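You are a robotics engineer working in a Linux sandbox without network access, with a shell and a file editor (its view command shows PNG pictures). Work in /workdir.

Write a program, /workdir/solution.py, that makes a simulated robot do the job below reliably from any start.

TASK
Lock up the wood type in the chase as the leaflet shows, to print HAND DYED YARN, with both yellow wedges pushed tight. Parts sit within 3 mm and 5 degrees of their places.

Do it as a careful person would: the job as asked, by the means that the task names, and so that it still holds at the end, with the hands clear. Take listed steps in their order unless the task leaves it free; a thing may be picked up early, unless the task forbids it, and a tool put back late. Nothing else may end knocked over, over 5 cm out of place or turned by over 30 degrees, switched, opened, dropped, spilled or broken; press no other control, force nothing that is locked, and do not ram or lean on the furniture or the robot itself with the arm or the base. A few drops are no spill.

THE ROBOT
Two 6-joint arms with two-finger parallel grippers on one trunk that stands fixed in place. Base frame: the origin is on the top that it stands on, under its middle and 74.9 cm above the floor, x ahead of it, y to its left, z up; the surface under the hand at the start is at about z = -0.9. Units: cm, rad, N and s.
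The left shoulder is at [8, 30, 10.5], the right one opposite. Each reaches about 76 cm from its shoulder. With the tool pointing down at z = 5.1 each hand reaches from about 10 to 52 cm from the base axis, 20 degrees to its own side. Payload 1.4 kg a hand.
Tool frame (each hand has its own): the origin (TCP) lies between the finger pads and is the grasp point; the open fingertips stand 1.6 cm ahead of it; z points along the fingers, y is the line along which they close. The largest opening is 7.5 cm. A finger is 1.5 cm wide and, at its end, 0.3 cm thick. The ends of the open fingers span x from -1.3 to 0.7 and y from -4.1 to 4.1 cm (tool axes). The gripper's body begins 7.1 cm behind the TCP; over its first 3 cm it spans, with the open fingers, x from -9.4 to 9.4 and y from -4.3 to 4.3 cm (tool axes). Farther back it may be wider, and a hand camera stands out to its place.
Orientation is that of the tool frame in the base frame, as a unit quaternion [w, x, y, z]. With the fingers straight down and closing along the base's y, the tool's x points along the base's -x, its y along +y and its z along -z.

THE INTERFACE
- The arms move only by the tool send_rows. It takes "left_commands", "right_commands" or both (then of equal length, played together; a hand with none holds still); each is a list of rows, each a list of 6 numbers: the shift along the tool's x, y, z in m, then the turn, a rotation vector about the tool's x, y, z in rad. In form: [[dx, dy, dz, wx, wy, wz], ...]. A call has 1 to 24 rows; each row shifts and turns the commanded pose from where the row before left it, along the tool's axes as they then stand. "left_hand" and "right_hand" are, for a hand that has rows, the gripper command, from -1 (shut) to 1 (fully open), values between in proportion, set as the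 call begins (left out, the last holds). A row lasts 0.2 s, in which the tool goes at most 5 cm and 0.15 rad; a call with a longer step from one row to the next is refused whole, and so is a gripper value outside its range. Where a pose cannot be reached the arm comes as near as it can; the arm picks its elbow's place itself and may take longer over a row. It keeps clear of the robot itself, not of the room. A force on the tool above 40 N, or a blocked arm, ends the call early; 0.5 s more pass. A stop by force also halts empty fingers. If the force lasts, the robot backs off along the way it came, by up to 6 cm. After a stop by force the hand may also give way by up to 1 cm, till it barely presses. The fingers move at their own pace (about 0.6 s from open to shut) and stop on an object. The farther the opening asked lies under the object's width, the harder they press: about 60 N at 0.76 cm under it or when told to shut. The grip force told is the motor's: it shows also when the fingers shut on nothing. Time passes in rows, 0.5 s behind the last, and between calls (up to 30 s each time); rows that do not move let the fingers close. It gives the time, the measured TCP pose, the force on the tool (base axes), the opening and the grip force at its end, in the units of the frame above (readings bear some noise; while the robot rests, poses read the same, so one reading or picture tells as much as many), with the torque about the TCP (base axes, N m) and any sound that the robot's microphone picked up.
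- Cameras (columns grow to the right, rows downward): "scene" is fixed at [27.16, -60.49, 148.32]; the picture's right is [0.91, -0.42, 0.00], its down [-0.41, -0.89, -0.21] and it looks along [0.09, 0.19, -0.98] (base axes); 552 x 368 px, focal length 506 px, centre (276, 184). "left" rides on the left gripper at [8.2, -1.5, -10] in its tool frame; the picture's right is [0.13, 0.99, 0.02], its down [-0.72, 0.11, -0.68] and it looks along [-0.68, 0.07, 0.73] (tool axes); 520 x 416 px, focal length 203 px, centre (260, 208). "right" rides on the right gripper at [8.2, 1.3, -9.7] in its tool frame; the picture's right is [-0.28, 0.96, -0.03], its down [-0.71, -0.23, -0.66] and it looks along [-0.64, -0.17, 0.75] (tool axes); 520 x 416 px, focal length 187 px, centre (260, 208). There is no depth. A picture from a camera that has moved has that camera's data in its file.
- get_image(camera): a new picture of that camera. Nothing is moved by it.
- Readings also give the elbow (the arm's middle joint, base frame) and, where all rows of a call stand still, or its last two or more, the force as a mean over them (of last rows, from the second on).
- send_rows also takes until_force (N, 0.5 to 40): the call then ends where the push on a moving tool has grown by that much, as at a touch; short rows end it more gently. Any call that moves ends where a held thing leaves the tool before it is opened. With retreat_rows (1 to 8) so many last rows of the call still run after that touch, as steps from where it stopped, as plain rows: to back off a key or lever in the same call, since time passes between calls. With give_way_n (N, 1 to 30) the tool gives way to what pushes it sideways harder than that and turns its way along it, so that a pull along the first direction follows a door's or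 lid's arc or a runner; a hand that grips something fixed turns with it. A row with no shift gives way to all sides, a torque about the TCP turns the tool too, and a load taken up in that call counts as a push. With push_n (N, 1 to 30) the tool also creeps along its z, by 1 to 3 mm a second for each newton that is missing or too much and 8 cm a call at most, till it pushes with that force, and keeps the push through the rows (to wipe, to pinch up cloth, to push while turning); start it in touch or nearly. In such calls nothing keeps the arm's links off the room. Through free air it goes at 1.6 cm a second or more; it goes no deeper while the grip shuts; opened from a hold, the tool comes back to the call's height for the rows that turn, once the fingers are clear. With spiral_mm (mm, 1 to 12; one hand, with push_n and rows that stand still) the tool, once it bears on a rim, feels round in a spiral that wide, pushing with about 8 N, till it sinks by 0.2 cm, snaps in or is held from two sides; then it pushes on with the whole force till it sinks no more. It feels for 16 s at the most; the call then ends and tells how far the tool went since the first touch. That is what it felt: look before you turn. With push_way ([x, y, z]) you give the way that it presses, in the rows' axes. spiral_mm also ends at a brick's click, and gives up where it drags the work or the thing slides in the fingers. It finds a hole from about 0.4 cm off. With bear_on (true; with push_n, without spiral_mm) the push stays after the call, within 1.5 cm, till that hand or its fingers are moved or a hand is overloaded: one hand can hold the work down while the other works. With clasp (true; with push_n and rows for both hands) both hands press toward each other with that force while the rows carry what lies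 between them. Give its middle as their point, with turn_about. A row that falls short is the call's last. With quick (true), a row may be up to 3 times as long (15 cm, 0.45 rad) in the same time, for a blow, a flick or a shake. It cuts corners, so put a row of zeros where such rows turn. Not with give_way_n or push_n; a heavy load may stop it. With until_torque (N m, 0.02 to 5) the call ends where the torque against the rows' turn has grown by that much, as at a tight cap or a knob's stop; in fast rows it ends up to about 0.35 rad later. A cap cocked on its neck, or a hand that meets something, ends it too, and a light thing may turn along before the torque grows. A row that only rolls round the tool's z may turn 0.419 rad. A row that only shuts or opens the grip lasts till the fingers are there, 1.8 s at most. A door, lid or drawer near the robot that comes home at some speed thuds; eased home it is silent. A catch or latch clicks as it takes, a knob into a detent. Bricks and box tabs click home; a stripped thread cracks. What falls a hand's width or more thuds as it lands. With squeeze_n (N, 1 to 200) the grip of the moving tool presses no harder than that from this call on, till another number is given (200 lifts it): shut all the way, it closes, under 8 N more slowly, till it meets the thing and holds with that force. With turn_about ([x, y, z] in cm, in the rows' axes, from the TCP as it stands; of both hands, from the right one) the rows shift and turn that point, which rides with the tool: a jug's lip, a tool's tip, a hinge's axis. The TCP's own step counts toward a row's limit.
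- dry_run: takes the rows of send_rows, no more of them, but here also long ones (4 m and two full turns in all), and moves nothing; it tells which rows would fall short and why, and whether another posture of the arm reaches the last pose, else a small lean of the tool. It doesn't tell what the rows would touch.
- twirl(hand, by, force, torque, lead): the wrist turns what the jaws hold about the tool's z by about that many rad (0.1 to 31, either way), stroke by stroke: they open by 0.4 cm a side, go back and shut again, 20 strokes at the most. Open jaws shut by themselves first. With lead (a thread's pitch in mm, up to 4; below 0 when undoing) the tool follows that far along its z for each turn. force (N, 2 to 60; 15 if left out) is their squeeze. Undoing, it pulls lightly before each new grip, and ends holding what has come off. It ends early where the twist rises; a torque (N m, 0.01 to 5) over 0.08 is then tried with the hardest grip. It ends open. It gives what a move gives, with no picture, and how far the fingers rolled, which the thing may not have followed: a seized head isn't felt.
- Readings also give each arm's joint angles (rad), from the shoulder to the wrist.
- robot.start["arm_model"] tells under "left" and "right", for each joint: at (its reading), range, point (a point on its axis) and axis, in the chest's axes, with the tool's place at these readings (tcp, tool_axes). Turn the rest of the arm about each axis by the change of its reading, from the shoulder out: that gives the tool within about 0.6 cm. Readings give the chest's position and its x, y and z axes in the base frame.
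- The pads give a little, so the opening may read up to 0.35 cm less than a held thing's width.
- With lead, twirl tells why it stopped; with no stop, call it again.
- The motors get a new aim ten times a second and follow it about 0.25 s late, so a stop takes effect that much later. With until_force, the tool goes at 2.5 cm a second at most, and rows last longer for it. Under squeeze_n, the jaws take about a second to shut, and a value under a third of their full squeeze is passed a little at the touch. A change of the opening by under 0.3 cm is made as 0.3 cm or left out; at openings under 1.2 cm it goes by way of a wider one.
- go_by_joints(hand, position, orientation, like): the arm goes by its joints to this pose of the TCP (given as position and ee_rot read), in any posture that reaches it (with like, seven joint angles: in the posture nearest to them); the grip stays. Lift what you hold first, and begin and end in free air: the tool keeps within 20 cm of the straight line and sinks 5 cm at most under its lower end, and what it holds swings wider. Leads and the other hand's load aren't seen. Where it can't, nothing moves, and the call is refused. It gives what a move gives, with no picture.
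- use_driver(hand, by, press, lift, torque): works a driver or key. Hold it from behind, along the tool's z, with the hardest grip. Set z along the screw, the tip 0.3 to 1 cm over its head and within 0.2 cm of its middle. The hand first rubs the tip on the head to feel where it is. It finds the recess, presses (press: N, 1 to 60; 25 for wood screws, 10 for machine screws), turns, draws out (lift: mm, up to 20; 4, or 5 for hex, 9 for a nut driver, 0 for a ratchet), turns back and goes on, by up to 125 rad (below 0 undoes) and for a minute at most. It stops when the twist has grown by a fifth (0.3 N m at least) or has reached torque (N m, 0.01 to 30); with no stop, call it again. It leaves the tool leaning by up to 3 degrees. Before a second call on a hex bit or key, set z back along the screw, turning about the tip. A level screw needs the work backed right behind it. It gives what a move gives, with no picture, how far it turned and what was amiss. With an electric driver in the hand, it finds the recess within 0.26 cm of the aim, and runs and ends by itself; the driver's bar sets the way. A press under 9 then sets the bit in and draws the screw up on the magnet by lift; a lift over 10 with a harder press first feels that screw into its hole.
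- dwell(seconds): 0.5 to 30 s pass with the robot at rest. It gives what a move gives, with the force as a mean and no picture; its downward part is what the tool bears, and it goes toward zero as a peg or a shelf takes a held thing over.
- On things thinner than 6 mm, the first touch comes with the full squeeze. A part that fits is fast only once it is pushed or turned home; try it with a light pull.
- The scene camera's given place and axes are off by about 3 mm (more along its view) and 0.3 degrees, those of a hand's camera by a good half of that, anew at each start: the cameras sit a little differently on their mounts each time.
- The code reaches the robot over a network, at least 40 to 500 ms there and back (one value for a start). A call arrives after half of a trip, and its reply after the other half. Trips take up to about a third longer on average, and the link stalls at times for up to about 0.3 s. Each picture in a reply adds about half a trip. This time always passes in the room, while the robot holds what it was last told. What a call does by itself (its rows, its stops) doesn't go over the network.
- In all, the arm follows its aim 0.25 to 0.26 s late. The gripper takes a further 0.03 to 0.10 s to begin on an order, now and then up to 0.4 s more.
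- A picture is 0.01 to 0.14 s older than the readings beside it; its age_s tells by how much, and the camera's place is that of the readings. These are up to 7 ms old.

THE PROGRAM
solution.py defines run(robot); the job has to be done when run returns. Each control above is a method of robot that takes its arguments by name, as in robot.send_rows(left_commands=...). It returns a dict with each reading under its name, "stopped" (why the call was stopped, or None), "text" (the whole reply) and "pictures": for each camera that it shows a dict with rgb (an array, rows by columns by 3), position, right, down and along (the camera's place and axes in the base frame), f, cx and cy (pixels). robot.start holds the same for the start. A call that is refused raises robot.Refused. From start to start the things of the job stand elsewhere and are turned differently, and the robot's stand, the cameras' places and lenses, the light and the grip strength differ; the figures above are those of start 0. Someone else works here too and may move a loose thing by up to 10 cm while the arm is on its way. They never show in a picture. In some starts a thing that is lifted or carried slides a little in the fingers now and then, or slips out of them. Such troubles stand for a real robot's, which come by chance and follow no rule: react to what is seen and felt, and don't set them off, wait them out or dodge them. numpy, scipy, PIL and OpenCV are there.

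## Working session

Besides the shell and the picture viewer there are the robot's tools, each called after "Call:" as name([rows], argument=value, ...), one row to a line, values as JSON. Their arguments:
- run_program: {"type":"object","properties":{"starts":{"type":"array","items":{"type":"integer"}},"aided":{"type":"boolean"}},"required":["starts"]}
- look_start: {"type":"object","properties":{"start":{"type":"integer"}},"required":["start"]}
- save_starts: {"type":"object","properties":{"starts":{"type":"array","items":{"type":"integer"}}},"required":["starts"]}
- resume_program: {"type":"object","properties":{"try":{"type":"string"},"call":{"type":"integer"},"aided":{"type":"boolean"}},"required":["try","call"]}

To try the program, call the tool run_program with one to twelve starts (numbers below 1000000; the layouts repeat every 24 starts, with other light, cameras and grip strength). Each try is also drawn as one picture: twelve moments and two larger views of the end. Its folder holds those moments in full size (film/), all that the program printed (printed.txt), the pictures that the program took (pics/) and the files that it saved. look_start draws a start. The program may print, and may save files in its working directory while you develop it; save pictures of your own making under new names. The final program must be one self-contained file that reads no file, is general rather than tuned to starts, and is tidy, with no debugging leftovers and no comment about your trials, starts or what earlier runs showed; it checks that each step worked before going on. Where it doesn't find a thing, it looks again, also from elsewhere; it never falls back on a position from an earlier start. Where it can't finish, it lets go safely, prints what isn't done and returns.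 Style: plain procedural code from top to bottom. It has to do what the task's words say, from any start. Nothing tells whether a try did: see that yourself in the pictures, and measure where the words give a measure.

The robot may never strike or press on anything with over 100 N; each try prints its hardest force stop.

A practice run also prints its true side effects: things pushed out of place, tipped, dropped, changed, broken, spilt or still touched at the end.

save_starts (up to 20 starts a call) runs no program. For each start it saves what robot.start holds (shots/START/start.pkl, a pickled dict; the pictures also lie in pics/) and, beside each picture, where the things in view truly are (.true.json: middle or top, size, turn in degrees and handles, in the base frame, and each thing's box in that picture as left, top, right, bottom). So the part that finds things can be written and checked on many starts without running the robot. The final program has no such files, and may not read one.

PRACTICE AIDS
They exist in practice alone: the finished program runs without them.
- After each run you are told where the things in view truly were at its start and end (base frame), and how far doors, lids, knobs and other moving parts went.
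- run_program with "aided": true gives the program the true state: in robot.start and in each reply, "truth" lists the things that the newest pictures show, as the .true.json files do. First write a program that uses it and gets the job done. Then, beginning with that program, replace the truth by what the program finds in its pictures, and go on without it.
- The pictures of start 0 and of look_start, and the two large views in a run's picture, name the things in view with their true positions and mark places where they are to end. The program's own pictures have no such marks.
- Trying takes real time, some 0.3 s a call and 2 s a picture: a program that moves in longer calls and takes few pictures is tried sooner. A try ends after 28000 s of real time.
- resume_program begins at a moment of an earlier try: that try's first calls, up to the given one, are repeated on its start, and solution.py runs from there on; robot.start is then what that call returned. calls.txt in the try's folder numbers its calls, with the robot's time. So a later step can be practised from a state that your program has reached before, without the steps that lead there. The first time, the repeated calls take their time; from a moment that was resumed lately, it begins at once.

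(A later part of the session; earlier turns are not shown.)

```bash
cd /workdir && cat src/p4*.py src/p5*.py
```

```text
# ---------------------------------------------------------------- pictures

GRAIN = 5  # pixels per cm of a picture that is flattened onto a level plane
BRIGHTNESS = np.float32([0.86, 0.37, -0.55])  # blue counts against it, which cancels white glare
CONTRAST = np.float32(2 * np.eye(3) - 2 / 3 + 1 / 9)  # weighs changes of hue above changes of light


def camera_frame(view, x=None):
    """Where a view was taken from: fixed once the filter has learnt from it."""
    x = job.x if x is None else x
    if view.frame is not None:
        return view.frame
    return tool_frame(view.arm, x) @ view.arm.mount @ nudged(x[..., view.arm.bracket])


def pixels(view, to_camera, points):
    ahead = apply(to_camera, points)
    return view.centre + view.f * ahead[..., :2] / np.maximum(ahead[..., 2:], 0.01)


def sample(image, uv):
    flat = np.clip(uv.reshape(-1, 2), -9, 9999).astype(np.float32)
    rows = np.pad(flat, ((0, -len(flat) % 1024), (0, 0))).reshape(-1, 1024, 2)
    values = cv2.remap(image, rows, None, cv2.INTER_LINEAR).reshape(-1, image.shape[2])
    return values[:len(flat)].reshape(uv.shape[:-1] + (image.shape[2],))


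def gripper_mask(view, size):
    """1 where a hand's picture is free of its own gripper."""
    free = np.ones(size, np.uint8)
    tip = [[0.6, 0, 1.6], [-0.6, 0, 1.6], [0.6, 0.3, 1.6], [0.7, 0, -5.3], [0.7, 2.0, -5.3], [-5, 0, -5.6]]
    root = [[-2.6, 0, -1.6], [-9.6, 0, -5.6], [0.7, 0, -5.3], [0.7, 2.0, -5.3], [-2, 2.0, -7.2], [-9.6, 2.0, -7.2]]
    pieces = [lattice([-9.6, -0.5], [-4.6, 4.6], [-6.8, -9]), lattice([-7, -1.4], [-3, 3], [-9, -13])]
    pieces += [(np.array(piece) + [0, view.gap / 2, 0]) * [1, side, 1] for piece in (tip, root) for side in (1, -1)]
    to_camera = inverse(view.arm.mount @ nudged(job.x[view.arm.bracket]))
    for piece in pieces:
        corners = np.clip(pixels(view, to_camera, piece), -9999, 9999).astype(np.int32)
        cv2.fillConvexPoly(free, cv2.convexHull(corners), 0)
    return cv2.erode(free, np.ones((7, 7)))


def log_colours(rgb):
    """The logarithms of a picture's colours, with what is nearly burnt out by the sun drawn apart."""
    colours = cv2.GaussianBlur(rgb.astype(np.float32) / 255, (0, 0), 0.7)
    return np.log(colours + 0.12) + 0.6 * np.exp((colours.min(2, keepdims=True) - 1) / 0.06)


def new_view(picture, arm):
    """A picture made ready: the logarithms of its colours and, as a fourth channel, where it shows the room."""
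    view = Record(arm=arm, f=picture["f"], rgb=picture["rgb"], centre=np.array([picture["cx"], picture["cy"]]) - 0.5)
    view.frame, view.q, view.gap = (None, arm.q, arm.gap) if arm else (given_frame(picture), None, None)
    colours = log_colours(view.rgb)
    free = np.ones(colours.shape[:2]) if arm is None else gripper_mask(view, colours.shape[:2])
    view.image = np.dstack([colours, free]).astype(np.float32)
    return view


def edge_field(image):
    """Two vectors a pixel: the way of rising brightness, and the way of any change of colour as a doubled angle."""
    dx, dy = (cv2.Scharr(image[..., :3], -1, *order, scale=1 / 32) for order in ((1, 0), (0, 1)))
    rise = np.dstack([dx @ BRIGHTNESS, dy @ BRIGHTNESS])
    xx, xy, yy = (np.einsum("ijk,ijk->ij", cv2.transform(a, CONTRAST), b) for a, b in ((dx, dx), (dx, dy), (dy, dy)))
    steep, strong = (0.5 * (e + cv2.dilate(e, np.ones((3, 3))))[..., None] for e in (length(rise) ** 2, xx + yy))
    return np.dstack([rise / np.sqrt(steep + 0.04 ** 2), np.dstack([xx - yy, 2 * xy]) / (strong + 0.025 ** 2)])


def flatten(view, frame, top, reach):
    """The view as from straight above, on the plane at height top of a frame, and the edges in it."""
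    half = np.ceil(np.broadcast_to(reach, 2) * GRAIN).astype(int)
    to_camera = inverse(camera_frame(view)) @ frame
    lens = np.array([[view.f, 0, view.centre[0]], [0, view.f, view.centre[1]], [0, 0, 1]])
    plane = to_camera @ shift(*(-half / GRAIN), top) @ scaled(0.5 / GRAIN)
    image = cv2.pyrDown(cv2.warpPerspective(view.image, lens @ plane[:3, [0, 1, 3]], tuple(4 * half + 1),
                                            flags=cv2.INTER_LINEAR | cv2.WARP_INVERSE_MAP))
    rows, columns = np.ogrid[:image.shape[0], :image.shape[1]]
    ahead = 2 * plane[2, 0] * columns + 2 * plane[2, 1] * rows + plane[2, 3] > 1
    free = cv2.erode(((image[..., 3] > 0.995) & ahead).astype(np.float32), np.ones((3, 3)))
    field = edge_field(image) * free[..., None]
    return Record(image=image, field=field, free=free[..., None], half=half, top=top, frame=frame,
                  eye=inverse(to_camera)[:3, 3])


def match_scores(flat, shape, spots, shown=True):
    """How well the shape's edges agree with the picture at each spot, from -1 to 1, and the share in view."""
    edges = shape.edges
    turn, origin = np.exp(1j * spots[:, 2:]), spots[:, :1] + 1j * spots[:, 1:2]
    normals, eye = turn * (edges[:, 2] + 1j * edges[:, 3]), complex(*flat.eye[:2])
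    rays = origin + turn * (edges[:, 0] + 1j * edges[:, 1]) - eye
    heights = np.where((rays * normals.conj()).real < 0, edges[:, 4], edges[:, 5])
    exists = ~np.isnan(heights)
    onto = eye + rays * (flat.eye[2] - flat.top) / (flat.eye[2] - np.nan_to_num(heights))
    uv = np.stack([onto.real, onto.imag], -1) * GRAIN + flat.half
    field, doubled = sample(flat.field, uv), normals ** 2
    rises = field[..., 0] * normals.real + field[..., 1] * normals.imag
    changes = field[..., 2] * doubled.real + field[..., 3] * doubled.imag
    dark = edges[:, 6] * ((heights > 0) | (edges[:, 6] > 0))
    agree = dark * rises + (1 - abs(dark)) * np.maximum(changes, -0.3)
    weight = exists * shown / exists.sum(1, keepdims=True)
    share = (weight * sample(flat.free, uv)[..., 0]).sum(1)
    return (weight * agree).sum(1) / (0.85 * share + 0.15), share


def best_match(flat, shape, spots, shown=True):
    """The best of the spots, refined: spot, score and share in view."""
    step = np.array([0.2, 0.2, 0.25 / length(shape.outline).max()])
    for shrink in (1, 0.7, 0.5, 0.3, 0):
        scores, shares = match_scores(flat, shape, spots, shown)
        best = scores.argmax()
        found = spots[best], scores[best], shares[best]
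        spots = spots[best] + lattice(*[[-1, 0, 1]] * 3) * step * shrink
    return found


def wire_scores(view, field, wires, frames):
    """For a block in each of the frames, however it is turned: the sum of its visible edge points' agreement with
    the view's edge field (whose third channel tells where it counts), and their number."""
    to_camera = (inverse(camera_frame(view)) @ frames).astype(np.float32)
    points, ways, first, second = np.moveaxis(wires.astype(np.float32) @ np.swapaxes(to_camera[:, None, :3, :3], -1, -2), 2, 0)
    points = points + to_camera[:, None, :3, 3]
    facing = [np.einsum("ijk,ijk->ij", points, normals) < 0 for normals in (first, second)]
    flat = points[..., :2] / np.maximum(points[..., 2:], 0.01)
    du, dv = np.moveaxis(unit(ways[..., :2] - flat * ways[..., 2:]), -1, 0)
    values = sample(field, view.centre + view.f * flat)
    weights = ((facing[0] | facing[1]) - 0.4 * (facing[0] & facing[1])) * values[..., 2]
    agree = values[..., 0] * (dv * dv - du * du) - values[..., 1] * 2 * du * dv
    return (weights * np.maximum(agree, -0.2)).sum(1), weights.sum(1)


def wire_field(view, blur):
    return cv2.GaussianBlur(np.dstack([edge_field(view.image)[..., 2:], view.image[..., 3]]), (0, 0), blur)


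def spots_around(shape, spot, distance, angle):
    return spot + lattice(spread(distance, 0.33), spread(distance, 0.33), spread(angle, 0.45 / length(shape.outline).max()))


def unhidden(view, points, but=None):
    """Which points are seen past the fixtures and the things, but for one."""
    planes = np.concatenate([job.fixtures] + [solids_of(thing) for thing in job.things if thing is not but])
    start = planes[..., :3] @ points.T + planes[..., 3:] + 0.05
    rate = planes[..., :3] @ (camera_frame(view)[:3, 3] - points).T + 1e-9
    enter = np.where(rate < 0, -start / rate, 0.004).max(1)
    leave = np.where(rate > 0, -start / rate, 1).min(1)
    return ~(enter < leave).any(0)


# ---------------------------------------------------------------- following known things

def sharpness(view, frame):
    """Pixels per cm on a level face at the frame's origin, in the direction in which they are fewest."""
    eye = (inverse(frame) @ camera_frame(view))[:3, 3] - [0, 0, 2]
    return view.f * eye[2] / (eye @ eye)


def edges_in_view(view, shape, frame, thing=None):
    """A shape's edge points in its own frame, and which of them exist and are not hidden by other things."""
    edges, eye = shape.edges, (inverse(frame) @ camera_frame(view))[:2, 3]
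    heights = np.where(((eye - edges[:, :2]) * edges[:, 2:4]).sum(1) > 0, edges[:, 4], edges[:, 5])
    points = np.c_[edges[:, :2], np.nan_to_num(heights)]
    return points, ~np.isnan(heights) & unhidden(view, apply(frame, points), thing)


def measure_edges(view, thing, frame, reach):
    """Seeks each edge of a thing across its direction: the points, where they show, the normals and the weights."""
    points, shown = edges_in_view(view, thing.shape, frame, thing)
    points, edges = points[shown], thing.shape.edges[shown]
    if len(points) < 5:
        return None
    to_camera, normals = inverse(camera_frame(view)) @ frame, np.c_[edges[:, 2:4], np.zeros(len(edges))]
    uv = pixels(view, to_camera, points)
    along = pixels(view, to_camera, points + np.cross([0, 0, 1], normals) * (0.25 - 0.17 * abs(edges[:, 6:7]))) - uv
    across = unit(along)[:, ::-1] * [1, -1]
    grain = ((pixels(view, to_camera, points + 0.01 * normals) - uv) * across).sum(1) * 100
    across, grain = across * np.sign(grain)[:, None], abs(grain)
    steps = spread(13, 0.5)
    cuts = np.mean([sample(view.image, (uv + k * along)[:, None] + across[:, None] * steps[:, None])
                    for k in (-1, -0.5, 0, 0.5, 1)], 0)
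    change = np.gradient(np.exp(0.5 * cuts[..., :3]), axis=1)
    slope = np.where(edges[:, 6:7] > 0, change @ BRIGHTNESS, np.sqrt(abs((change @ CONTRAST * change).sum(-1))))
    near = steps / np.clip(reach * grain, 1.5, 12)[:, None]
    peak = (slope >= np.roll(slope, 1, 1)) & (slope > np.roll(slope, -1, 1)) & (abs(near) <= 1) & (slope > 0.003)
    rows, best = np.arange(len(uv)), (peak * slope * np.exp(-near ** 2)).argmax(1)
    before, at, after = (slope[rows, (best + k) % len(steps)] for k in (-1, 0, 1))
    offset = steps[best] + 0.25 * (before - after) / np.minimum(before - 2 * at + after, -1e-9)
    good = peak[rows, best] & (grain > 2) & ((cuts[..., 3] > 0.99) | (abs(near) > 1.3)).all(1)
    if good.sum() < 8:
        return None
    weights = min(1, (12 if thing.kind == "chase" else 7) / good.sum()) / (0.3 + (grain * edges[:, 7]) ** 2)
    return points[good], (uv + across * offset[:, None])[good], across[good], weights[good]


def trial_states():
    """The states that are in doubt, and the estimate followed by a small change of each of them."""
    open_ = np.flatnonzero(np.diag(job.cov) > 0)
    return open_, np.vstack([job.x, job.x + 1e-5 * np.eye(len(job.x))[open_]])


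def least_score(kind):
    return 0.4 if kind in GLYPHS or kind == "chase" else 0.33


def follow(view, thing, open_, trials):
    """The frame in which a known thing shows in a view, or None."""
    frame = shape_frame(thing)
    grain = sharpness(view, frame)
    if grain < (2.5 if thing.kind == "chase" else 3.2):
        return None
    points, shown = edges_in_view(view, thing.shape, frame, thing)
    to_camera = inverse(camera_frame(view, trials)) @ shape_frame(thing, trials)
    if (shown * sample(view.image, pixels(view, to_camera[0], points))[:, 3]).mean() < 0.1:
        return None
    eye = inverse(to_camera[0])[:3, 3]
    rays = apply(inverse(to_camera[0]), to_camera[:, :3, 3]) - eye
    drift = (eye - rays * eye[2] / rays[:, 2:])[1:, :2] / 1e-5
    doubt = np.sqrt(np.trace(drift.T @ job.cov[np.ix_(open_, open_)] @ drift))
    turn_doubt = np.sqrt(job.cov[thing.slot[2], thing.slot[2]]) + 0.015 * doubt
    distance, angle = min(0.3 + 2 * doubt, 4), min(0.03 + 2 * turn_doubt, 0.6)
    flat = flatten(view, frame, thing.shape.top, abs(thing.shape.outline).max(0) + distance + 5)
    for extra in (0, 1):
        spot, score, share = best_match(flat, thing.shape, spots_around(thing.shape, 0, distance + extra, angle + 0.2 * extra), shown)
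        if score > least_score(thing.kind) + 0.1 * extra or share < 0.6:
            break
    else:
        thing.misses += grain > 5 and share > 0.75
        return None
    if score < least_score(thing.kind) + 0.2 * extra * (share < 0.6) or share < min(0.6, (0.15 if thing.kind == "chase" else 0.35) + 0.4 * doubt):
        return None
    if length(spot[:2]) > 1 and any(other.kind == thing.kind and other is not thing and not other.holder and
                                    length((thing_frame(other) - frame @ at_spot(spot))[:2, 3]) < 1.2 for other in job.things):
        return None
    if length(spot[:2]) > 0.3 + 3 * doubt or abs(spot[2]) > 0.07 + 3 * turn_doubt:
        if share < 0.7 or grain < 5 or score < 0.55:
            thing.misses += grain > 5 and share > 0.75
            return None
        loosen(thing, length(spot[:2]), abs(spot[2]))
    thing.score, thing.misses, thing.seen = score, 0, job.looks
    return frame @ at_spot(spot)


def correct(view, matches):
    """The filter's update from things with the frames in which they show."""
    open_, trials = trial_states()
    prior, cov = job.x[open_], job.cov[np.ix_(open_, open_)]
    from_room = inverse(camera_frame(view, trials))
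    varied = [from_room @ shape_frame(thing, trials) for thing, _ in matches]
    gain = cov
    for round_, reach in enumerate((0.3, 0.25, 0.2)):
        sets, slopes = [], []
        for (thing, frame), to_camera in zip(matches, varied):
            wide = 1 + (thing.kind == "chase") * (2 - round_) * 25 * np.sqrt(cov[SIZE, SIZE])
            found = measure_edges(view, thing, shape_frame(thing) if round_ else frame, reach * wide)
            if found:
                across = (pixels(view, to_camera, found[0]) * found[2]).sum(-1)
                slopes.append((across[1:] - across[0]).T / 1e-5)
                sets.append((thing, *found))
        if not sets:
            break
        slopes, weights = np.vstack(slopes), np.concatenate([found[4] for found in sets])
        for step in range(4):
            from_room = inverse(camera_frame(view))
            misfit = np.concatenate([((pixels(view, from_room @ shape_frame(thing), points) - uv) * across).sum(1)
                                     for thing, points, uv, across, _ in sets])
            usual = 1e3 if round_ == step == 0 else max(1, 2 * np.median(abs(misfit)))
            weighed = slopes.T * weights / (1 + (misfit / usual) ** 2)
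            gain = np.linalg.solve(np.eye(len(cov)) + cov @ (weighed @ slopes), cov)
            job.x[open_] = prior + gain @ (weighed @ (slopes @ (job.x[open_] - prior) - misfit))
        view.misfit = np.median(abs(misfit))  # dev
    job.cov[np.ix_(open_, open_)] = (gain + gain.T) / 2


def take_in(view):
    """Finds the known things in a view and learns from them."""
    job.looks += 1
    for thing in job.things:
        loosen(thing, 0.012, 0.012 / length(thing.shape.outline).max())
    for letters in (True, False):
        open_, trials = trial_states()
        matches = [(thing, follow(view, thing, open_, trials)) for thing in job.things
                   if (thing.kind in GLYPHS) == letters and not thing.holder]
        correct(view, [(thing, frame) for thing, frame in matches if frame is not None])
    view.frame = camera_frame(view)


def look(arm):
    view = new_view(job.robot.get_image(camera=arm.name)["pictures"][arm.name], arm)
    take_in(view)
    return view


def check_hold(view, thing):
    """Sees whether a held part has slid down in the fingers."""
    tool, frame = tool_frame(thing.holder), thing_frame(thing)
    drop, along, swing = lattice(np.arange(-0.5, 1.8, 0.07), spread(0.3, 0.1), spread(0.24, 0.03)).T
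    pivot = tool @ shift(*TIP[0])
    frames = pivot @ spin(1, swing) @ inverse(pivot) @ shift(*np.outer(tool[:2, 0], along), -drop) @ frame
    agree, count = wire_scores(view, wire_field(view, 0.8), thing.shape.wires, frames @ scaled(job.x[SIZE]))
    scores = agree / (count + 2) - 0.08 * np.tanh(abs(drop) / 0.3) - 0.3 * abs(along) - 0.4 * abs(swing)
    held = apply(inverse(frames) @ tool, TIP)[:, 0, 2] < thing.shape.top * job.x[SIZE] + 0.4
    slid = drop[np.where(held, scores, -9).argmax()]
    note("slid", slid, scores.max(), scores[abs(drop) < 0.15].max())
    if abs(slid) > 0.35:
        thing.grip = inverse(tool) @ shift(0, 0, -slid) @ frame


def note_joints(arm, q):
    """Takes new joint readings; the errors that belong to one posture fade with the way gone."""
    keep = np.exp(-(length(q - arm.q) / 0.8) ** 0.7)
    job.x[arm.wobble] *= keep
    job.cov[arm.wobble] *= keep
    job.cov[:, arm.wobble] *= keep
    job.cov[arm.wobble, arm.wobble] += (1 - keep ** 2) * WOBBLE ** 2
    arm.q = q


FINGER_LINES = np.array([[[0.62, 0.24, 1.46], [0.6, 0.68, -0.9]], [[0.62, 0, 1.46], [0.6, 0, -0.9]],
                         [[-0.55, 0, 1.49], [-2.5, 0, -1]], [[0.62, 0, 1.46], [-0.55, 0, 1.49]],
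                         [[0.62, 0, 1.46], [0.62, 0.24, 1.46]]])


def sight_fingers(arm, views):
    """Learns how a hand's camera sits on its bracket from where the fingertips show."""
    offsets = lattice(*[spread(0.5, 0.06)] * 3)
    scores = -0.25 * length(offsets) ** 2
    for view in views:
        lines = np.vstack([(FINGER_LINES + [0, view.gap / 2, 0]) * [1, side, 1] for side in (1, -1)])
        points = lines[:, :1] + (lines[:, 1:] - lines[:, :1]) * np.linspace(0.15, 0.85, 6)[:, None]
        uv = pixels(view, inverse(arm.mount), (points + offsets[:, None, None]).reshape(-1, 3)).reshape(-1, 10, 6, 2)
        doubled = -(unit(uv[0, :, -1] - uv[0, :, 0]) @ [1, 1j]) ** 2
        field = sample(edge_field(view.image), uv).mean(2)
        agree = field[..., 2] * doubled.real + field[..., 3] * doubled.imag
        scores += agree @ np.tile([1, 0.3, 1, 0.6, 0.6], 2) / 7 / len(views)
    open_, trials = trial_states()
    tip = np.array([[0, 0, 1.0]])
    shows = (apply(arm.mount @ inverse(arm.mount @ nudged(trials[:, arm.bracket])), tip) - tip)[:, 0]
    slopes, cov = (shows[1:] - shows[0]).T / 1e-5, job.cov[np.ix_(open_, open_)]
    gain = cov @ slopes.T @ np.linalg.inv(slopes @ cov @ slopes.T + np.diag([0.06, 0.04, 0.08]) ** 2)
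    job.x[open_] += gain @ (offsets[scores.argmax()] - shows[0])
    job.cov[np.ix_(open_, open_)] -= gain @ slopes @ cov
```

```bash
cd /workdir && cat src/p6*.py
```

```text
# ---------------------------------------------------------------- room to move

LOWEST = np.array([-2.583, -1.536, 0.4, -1.536, -1.536, -2.059])
HIGHEST = np.array([2.583, 2.059, 3.054, 1.536, 1.536, 2.059])


def ball_chain(start, end, count):
    return np.linspace(start, end, count)


def finger_balls():
    """One finger, with its pad on y = 0, as balls (x, y, z, radius)."""
    rows = []
    for z in (1.45, 1.0, 0.5, -0.1, -0.8, -1.7, -2.8, -4.0, -5.3):
        radius = np.interp(z, [-5.3, -0.9, 1.6], [1.0, 0.35, 0.14])
        back = np.interp(z, [-5.3, -4.3, -2.3, 1.6], [-9.0, -6.0, -3.6, -0.45])
        rows.append(ball_chain([back + radius, radius, z, radius], [0.7 - radius, radius, z, radius], 3 if z > 0.9 else 5))
    return np.vstack(rows)


FINGER_BALLS = finger_balls()
SHUT_BALLS = np.vstack([FINGER_BALLS, FINGER_BALLS * [1, -1, 1, 1]])
LINK_BALLS = [np.c_[ball_chain([0, 0, 6], [0, 0, 26.4], 5), [3.5, 3.2, 3.2, 3.8, 5]],
              ball_chain([2, 0, 6, 4.5], [24.5, 0, 6, 4.5], 6),
              np.array([[0, 0, 0, 4], [4, 0, 0, 3.8], [7.3, 0, 0, 3.8], [5, 0, 4.5, 3.5]]),
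              np.vstack([lattice([-7.4, -4.4, -1.4], [-2.8, 0, 2.8], [-9], [2.4]),
                         [[-4.4, 0, -13, 3.6], [2, 0, -12.5, 2], [5.2, 0, -12, 2]]])]
ROBOT_BOXES = [([-1.7, 0, 0], [1.3, 0, 70], 4.2), ([0, 0, 0], [0, 0, 4.3], 6.2)] + [
    ([6, y, 0], half, 4.65) for y in (30, -30) for half in ([2.2, 1.3, 12], [1, 7.5, 3.8])]


def other_arm(arm):
    return job.arms[arm is job.arms[0]]


def slack(q):
    """How far the joints are from their ends; negative beyond them and beyond reach."""
    return np.nan_to_num(np.minimum(q - LOWEST, HIGHEST - q).min(-1), nan=-1.0)


def load_balls(thing):
    """A part as balls in its own frame."""
    corners, radius = thing.shape.outline, 0.5
    rim = np.vstack([np.linspace(a, b, int(length(b - a) / 1.5) + 2)[1:] for a, b in zip(corners, np.roll(corners, 1, 0))])
    return np.c_[rim - unit(rim) * 0.3, np.full((len(rim), 2), radius)] * job.x[SIZE]


def arm_balls(arm, frames, gap, load=None):
    """The middles (posture, ball, xyz) and radii of the balls that cover an arm with the given links."""
    groups = list(zip(frames, LINK_BALLS)) + [(frames[3] @ arm.mount, np.array([[0, 0, -1, 2.1]]))]
    groups += [(frames[3] @ shift(0, side * gap / 2), FINGER_BALLS * [1, side, 1, 1]) for side in (1, -1)]
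    if load:
        groups.append((frames[3] @ inverse(tool_frame(arm)) @ thing_frame(load), load_balls(load)))
    return (np.concatenate([apply(frame, balls[:, :3]) for frame, balls in groups], -2),
            np.concatenate([balls[:, 3] for _, balls in groups]))


def room_around(points, radii, skip=()):
    """How far balls are from the table, the fixtures and the things, up to 3 cm."""
    radii = np.broadcast_to(radii, points.shape[:-1])
    bottom = points[..., 2] - radii
    room = np.minimum(bottom - job.x[LEVEL], 3)
    for planes in job.fixtures:
        near = bottom < 3 - planes[4, 3]
        room[near] = np.minimum(room[near], distance_to(planes, points[near]) - radii[near])
    low = bottom < job.x[LEVEL] + 7.5
    points, radii, least = points[low], radii[low], room[low]
    for thing in job.things:
        if thing.holder is None and not any(thing is other for other in skip):
            reach = length(thing.shape.outline).max() * job.x[SIZE] + 3 + radii
            near = length(points[:, :2] - job.x[thing.slot[:2]]) < reach
            for planes in solids_of(thing) if near.any() else []:
                least[near] = np.minimum(least[near], distance_to(planes, points[near]) - radii[near])
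    room[low] = least
    return room


def self_clearance(arm, q, gap):
    """For each of several postures, how far the arm is from where the robot would stop it to spare itself."""
    points, radii = arm_balls(arm, links(arm, q), gap)
    other = other_arm(arm)
    still = np.c_[arm_balls(other, links(other, other.parked), other.gap)][:28]
    room = (cdist(points.reshape(-1, 3), still[:, :3]) - still[:, 3]).min(1).reshape(len(q), -1) - 1
    for middle, half, rounding in ROBOT_BOXES:
        room = np.minimum(room, length(np.maximum(abs(points - middle) - half, 0)) - rounding)
    own = (length(points[:, 11:, None] - points[:, None, :5]) - radii[:5]).min(2) - radii[11:] - 0.8
    return np.minimum((room - radii)[:, 2:].min(1), own.min(1))


def clearance(arm, q, gap, skip=(), load=None):
    """For each of several postures, how far the arm is from touching anything."""
    points, radii = arm_balls(arm, true_links(arm, q, job.x), gap, load)
    return np.minimum(room_around(points, radii, skip).min(1),
                      np.interp(self_clearance(arm, q, gap), [-9, -2, -1.6, 0, 0.3, 1.5], [-18, -1, 0.1, 0.25, 0.55, 3]))


# ---------------------------------------------------------------- moving

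FRICTION_LAG = np.radians([0.3, 0.82, 0.57, 0.6, 0.5, 0.48])
STIFFNESS = np.array([8000, 8000, 8000, 3000, 1000, 1000])  # N cm / rad
TIP = np.array([[0, 0, 1.3]])


def step_sizes(tools):
    """Between successive tool frames: the shifts and the turns along the tool's axes."""
    steps = inverse(tools[:-1]) @ tools[1:]
    return steps[:, :3, 3], Rotation.from_matrix(steps[:, :3, :3]).as_rotvec()


def take_readings(reply):
    for arm in job.arms:
        q = joint_readings(arm, reply)
        if abs(q - arm.q).max() > 1e-6:
            note_joints(arm, q)
        arm.gap = reply[arm.name + "_finger_gap"]


def send(arm, aims, gap=None, **options):
    """Sends joint aims as rows."""
    aims = np.vstack([arm.aim, np.clip(aims, LOWEST - [0, 0, 0.1, 0, 0, 0] + 0.005, HIGHEST - 0.005)])
    shifts, turns = step_sizes(links(arm, aims)[3])
    pieces = 1 + np.maximum(length(shifts) / 4.6, length(turns) / 0.14).astype(int)
    aims = np.vstack([arm.aim] + [np.linspace(a, b, n + 1)[1:] for a, b, n in zip(aims, aims[1:], pieces)])
    shifts, turns = step_sizes(links(arm, aims)[3])
    rows = np.c_[shifts / 100, turns]
    if gap is not None:
        options[arm.name + "_hand"] = float(np.clip(gap / 3.75 - 1, -1, 1))
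    for part in np.array_split(np.arange(len(rows)), (len(rows) + 23) // 24):
        try:
            reply = job.robot.send_rows(**{arm.name + "_commands": rows[part].tolist()}, **options)
        except job.robot.Refused as refusal:
            raise Trouble(f"a move was refused: {refusal}") from None
        take_readings(reply)
        arm.aim = aims[part[-1] + 1]
        if reply["stopped"] or "out of reach" in reply["text"]:
            job.failed.append(true_links(arm, aims[-1], job.x)[3])
            arm.aim, arm.adrift = arm.q, True
            raise Trouble(reply["stopped"] or "the arm fell short")


def leverage(arm, q, force):
    """By how much the soft joints have to be led for the fingertips to press with a force (x, y, z)."""
    tips = apply(links(arm, np.vstack([q, q + 1e-4 * np.eye(6)]))[3], TIP)[:, 0]
    return (tips[1:] - tips[0]) / 1e-4 @ force / STIFFNESS


def drive(arm, path, pace=3.5, gap=None, touching=False, force=(0, 0, 0)):
    """Goes along a path of joint readings at pace cm a row. Each joint is led by its friction's lag."""
    path = np.vstack([arm.q, path])
    shifts, turns = step_sizes(links(arm, path)[3])
    way = np.r_[0, np.cumsum(np.maximum(length(shifts), length(turns) * 28) + 1e-9)]
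    count = int(way[-1] / pace) + (4 if way[-1] > 1 else 2)
    speeds = np.minimum(np.minimum(np.arange(count) + 1, count - np.arange(count)), 4)
    q = np.transpose([np.interp(np.cumsum(speeds) / speeds.sum() * way[-1], way, joint) for joint in path.T])
    aims, heading, last = [], np.zeros(6), arm.q
    for row in q:
        moves = abs(row - last) > 0.001
        heading, last = np.where(moves, np.sign(row - last), heading), np.where(moves, row, last)
        aims.append(row + arm.bias + FRICTION_LAG * heading + leverage(arm, row, force))
    send(arm, aims + aims[-1:] * 3 + [q[-1] + arm.bias], gap)
    if not touching:
        arm.bias = np.clip(arm.bias + 0.5 * (q[-1] - arm.q) * abs(heading), -0.009, 0.009)


def set_gap(arm, gap, **options):
    if abs(gap - arm.gap) > 0.25:
        send(arm, [arm.aim] * 3, gap, **options)


def leg(arm, a, b):
    """Postures from a to b; where it can, the tool changes height evenly and only turns about the upright."""
    t = np.linspace(0, 1, int(length(b - a) / 0.04) + 3)[:, None]
    plain = a + t * (b - a)
    start, end = links(arm, np.array([a, b]) * [0, 1, 1, 1, 1, 1])[3]
    rest = Rotation.from_matrix((spin(2, a[5] - b[5]) @ end @ inverse(start))[:3, :3]).as_rotvec()
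    tools = spin(2, (b[5] - a[5]) * t[:, 0])
    tools[:, :3, :3] = tools[:, :3, :3] @ Rotation.from_rotvec(t * rest).as_matrix() @ start[:3, :3]
    tools[:, :3, 3] = start[:3, 3] + t * (end - start)[:3, 3]
    level = solve_joints(arm, tools) + plain * [1, 0, 0, 0, 0, 0]
    smooth = abs(np.diff(np.vstack([a, level, b]), axis=0)).max() < 0.15
    return level if smooth and slack(level).min() >= min(0.02, slack(a), slack(b)) - 0.01 else plain


def route(arm, goal, gap):
    """A clear path to the goal, straight or by way of other postures; None if there is none."""
    need = min(1.2, clearance(arm, np.array([arm.q, goal]), gap, load=arm.held).min() - 0.25)

    def clear(path):
        return clearance(arm, path[::4], gap, load=arm.held).min() > need < clearance(arm, path, gap, load=arm.held).min()

    direct = leg(arm, arm.q, goal)
    if clear(direct):
        return direct
    tools = links(arm, job.chance.choice(direct, 500))[3]
    tools[:, :3, 3] += job.chance.uniform([-18, -18, 0], [18, 18, 14], (500, 3)) * job.chance.random((500, 1))
    tucked = job.chance.choice(direct, 200)
    tucked[:, 1:4] = job.chance.uniform([-1.0, 1.5, 1.0], [0.0, 2.4, 1.5], (200, 3))
    stops = np.vstack([solve_joints(arm, tools), tucked, job.chance.choice(job.postures, 300)])
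    cost = length(stops - arm.q) + length(stops - goal) + (np.arange(1000) >= 500) * bool(arm.held)
    stops = stops[np.argsort(cost + job.chance.random(1000) * 0.3)]
    stops = stops[slack(stops) > 0.03]
    stops = stops[clearance(arm, stops, gap, load=arm.held) > 2.5]
    trees = [arm.q[None]], [goal[None]]
    for stop in stops[np.unique((np.linspace(0, 1, 100, endpoint=False) ** 2 * len(stops)).astype(int))[:len(stops)]]:
        reached = []
        for tree in trees:
            for path in [tree[0]] + sorted(tree[1:], key=lambda path: length(path[-1] - stop) + len(path) / 60)[:2]:
                onward = leg(arm, path[-1], stop)
                if clear(onward):
                    tree.append(np.vstack([path, onward]))
                    reached.append(tree[-1])
                    break
        if len(reached) == 2:
            return np.vstack([reached[0], reached[1][::-1]])
    return None


def travel(arm, goal, gap=None):
    """Takes an arm through free air to a posture, after putting the other arm out of the way."""
    if other_arm(arm).at_work:
        park(other_arm(arm))
    path = route(arm, goal, max(arm.gap, gap or 0)) if slack(goal) >= 0 else None
    if path is None:
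        raise Trouble("there is no clear way for the arm")
    arm.at_work = True
    arm.bias *= np.exp(-length(goal - arm.q))
    drive(arm, path, 2.5 if arm.held else 3.5, gap)


def park(arm):
    """Raises an arm, turned away from the other one as far as there is room."""
    postures = lattice(arm.side * np.array([0.7, 0.4, 0.1, -0.3]), [-0.4, -0.1], [1.2], [1.3], [0], [0])
    for goal in postures[clearance(arm, postures, arm.gap) > 2.5]:
        path = route(arm, goal, arm.gap)
        if path is not None:
            drive(arm, path)
            break
    arm.at_work, arm.parked = False, arm.q


def park_both():
    for arm in sorted(job.arms, key=lambda arm: not arm.at_work):
        for _ in range(3):
            try:
                recover(arm)
                park(arm)
                break
            except Trouble:
                continue


def recover(arm):
    """After a stop, lifts the hand a little and makes its commanded pose known again."""
    for lift in (3, 1.5, 5, 0.5) if arm.adrift else ():
        goal = reachable(arm, shift(0, 0, lift) @ tool_frame(arm))
        goal = np.clip(arm.q if np.isnan(goal).any() else goal, LOWEST + 0.05, HIGHEST - 0.05)
        tool = links(arm, goal)[3]
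        try:
            reply = job.robot.go_by_joints(hand=arm.name, position=tool[:3, 3].tolist(),
                                           orientation=np.roll(Rotation.from_matrix(tool[:3, :3]).as_quat(), 1).tolist())
        except job.robot.Refused:
            continue
        take_readings(reply)
        arm.adrift = bool(reply["stopped"])
        arm.aim = arm.q if arm.adrift else goal
        if not arm.adrift:
            return


def reachable(arm, tools):
    """Joint readings for tool frames; a tool that is out of reach is leant outward about its tip."""
    q = joints_for(arm, tools)
    tip = shift(*np.moveaxis(apply(tools, np.array([[0, 0, 1.0]]))[..., 0, :], -1, 0))
    tip = tip @ spin(2, np.arctan2(tip[..., 1, 3] - arm.base[1, 3], tip[..., 0, 3] - arm.base[0, 3]))
    for lean in np.arange(0.02, 0.4, 0.03):
        short = slack(q) < 0.02
        if not short.any():
            break
        q = np.where(short[..., None], joints_for(arm, tip @ spin(1, -lean) @ inverse(tip) @ tools), q)
    return q


def glide(arm, tools, pace=0.7, within=None, force=(0, 0, 0)):
    """Moves the tool straight through the given frames: either, in free air, until it is within so many cm of
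    the last one, or once, to touch something. Returns what is left of the way."""
    stops = reachable(arm, np.reshape(tools, (-1, 4, 4)))
    if slack(stops).min() < 0:
        raise Trouble("a pose is out of reach")
    drive(arm, np.vstack([leg(arm, a, b) for a, b in zip([arm.q, *stops], stops)]), pace, None, within is None, force)
    for tries_left in range(5, -1, -1):
        aim, now = links(arm, np.array([stops[-1], arm.q]))[3]
        left = (aim - now)[:3, 3]
        if within is None or not tries_left or length(left * [1, 1, 0.6]) < within or length(left) > 1.5:
            return left
        drive(arm, stops[-1:], pace)
```

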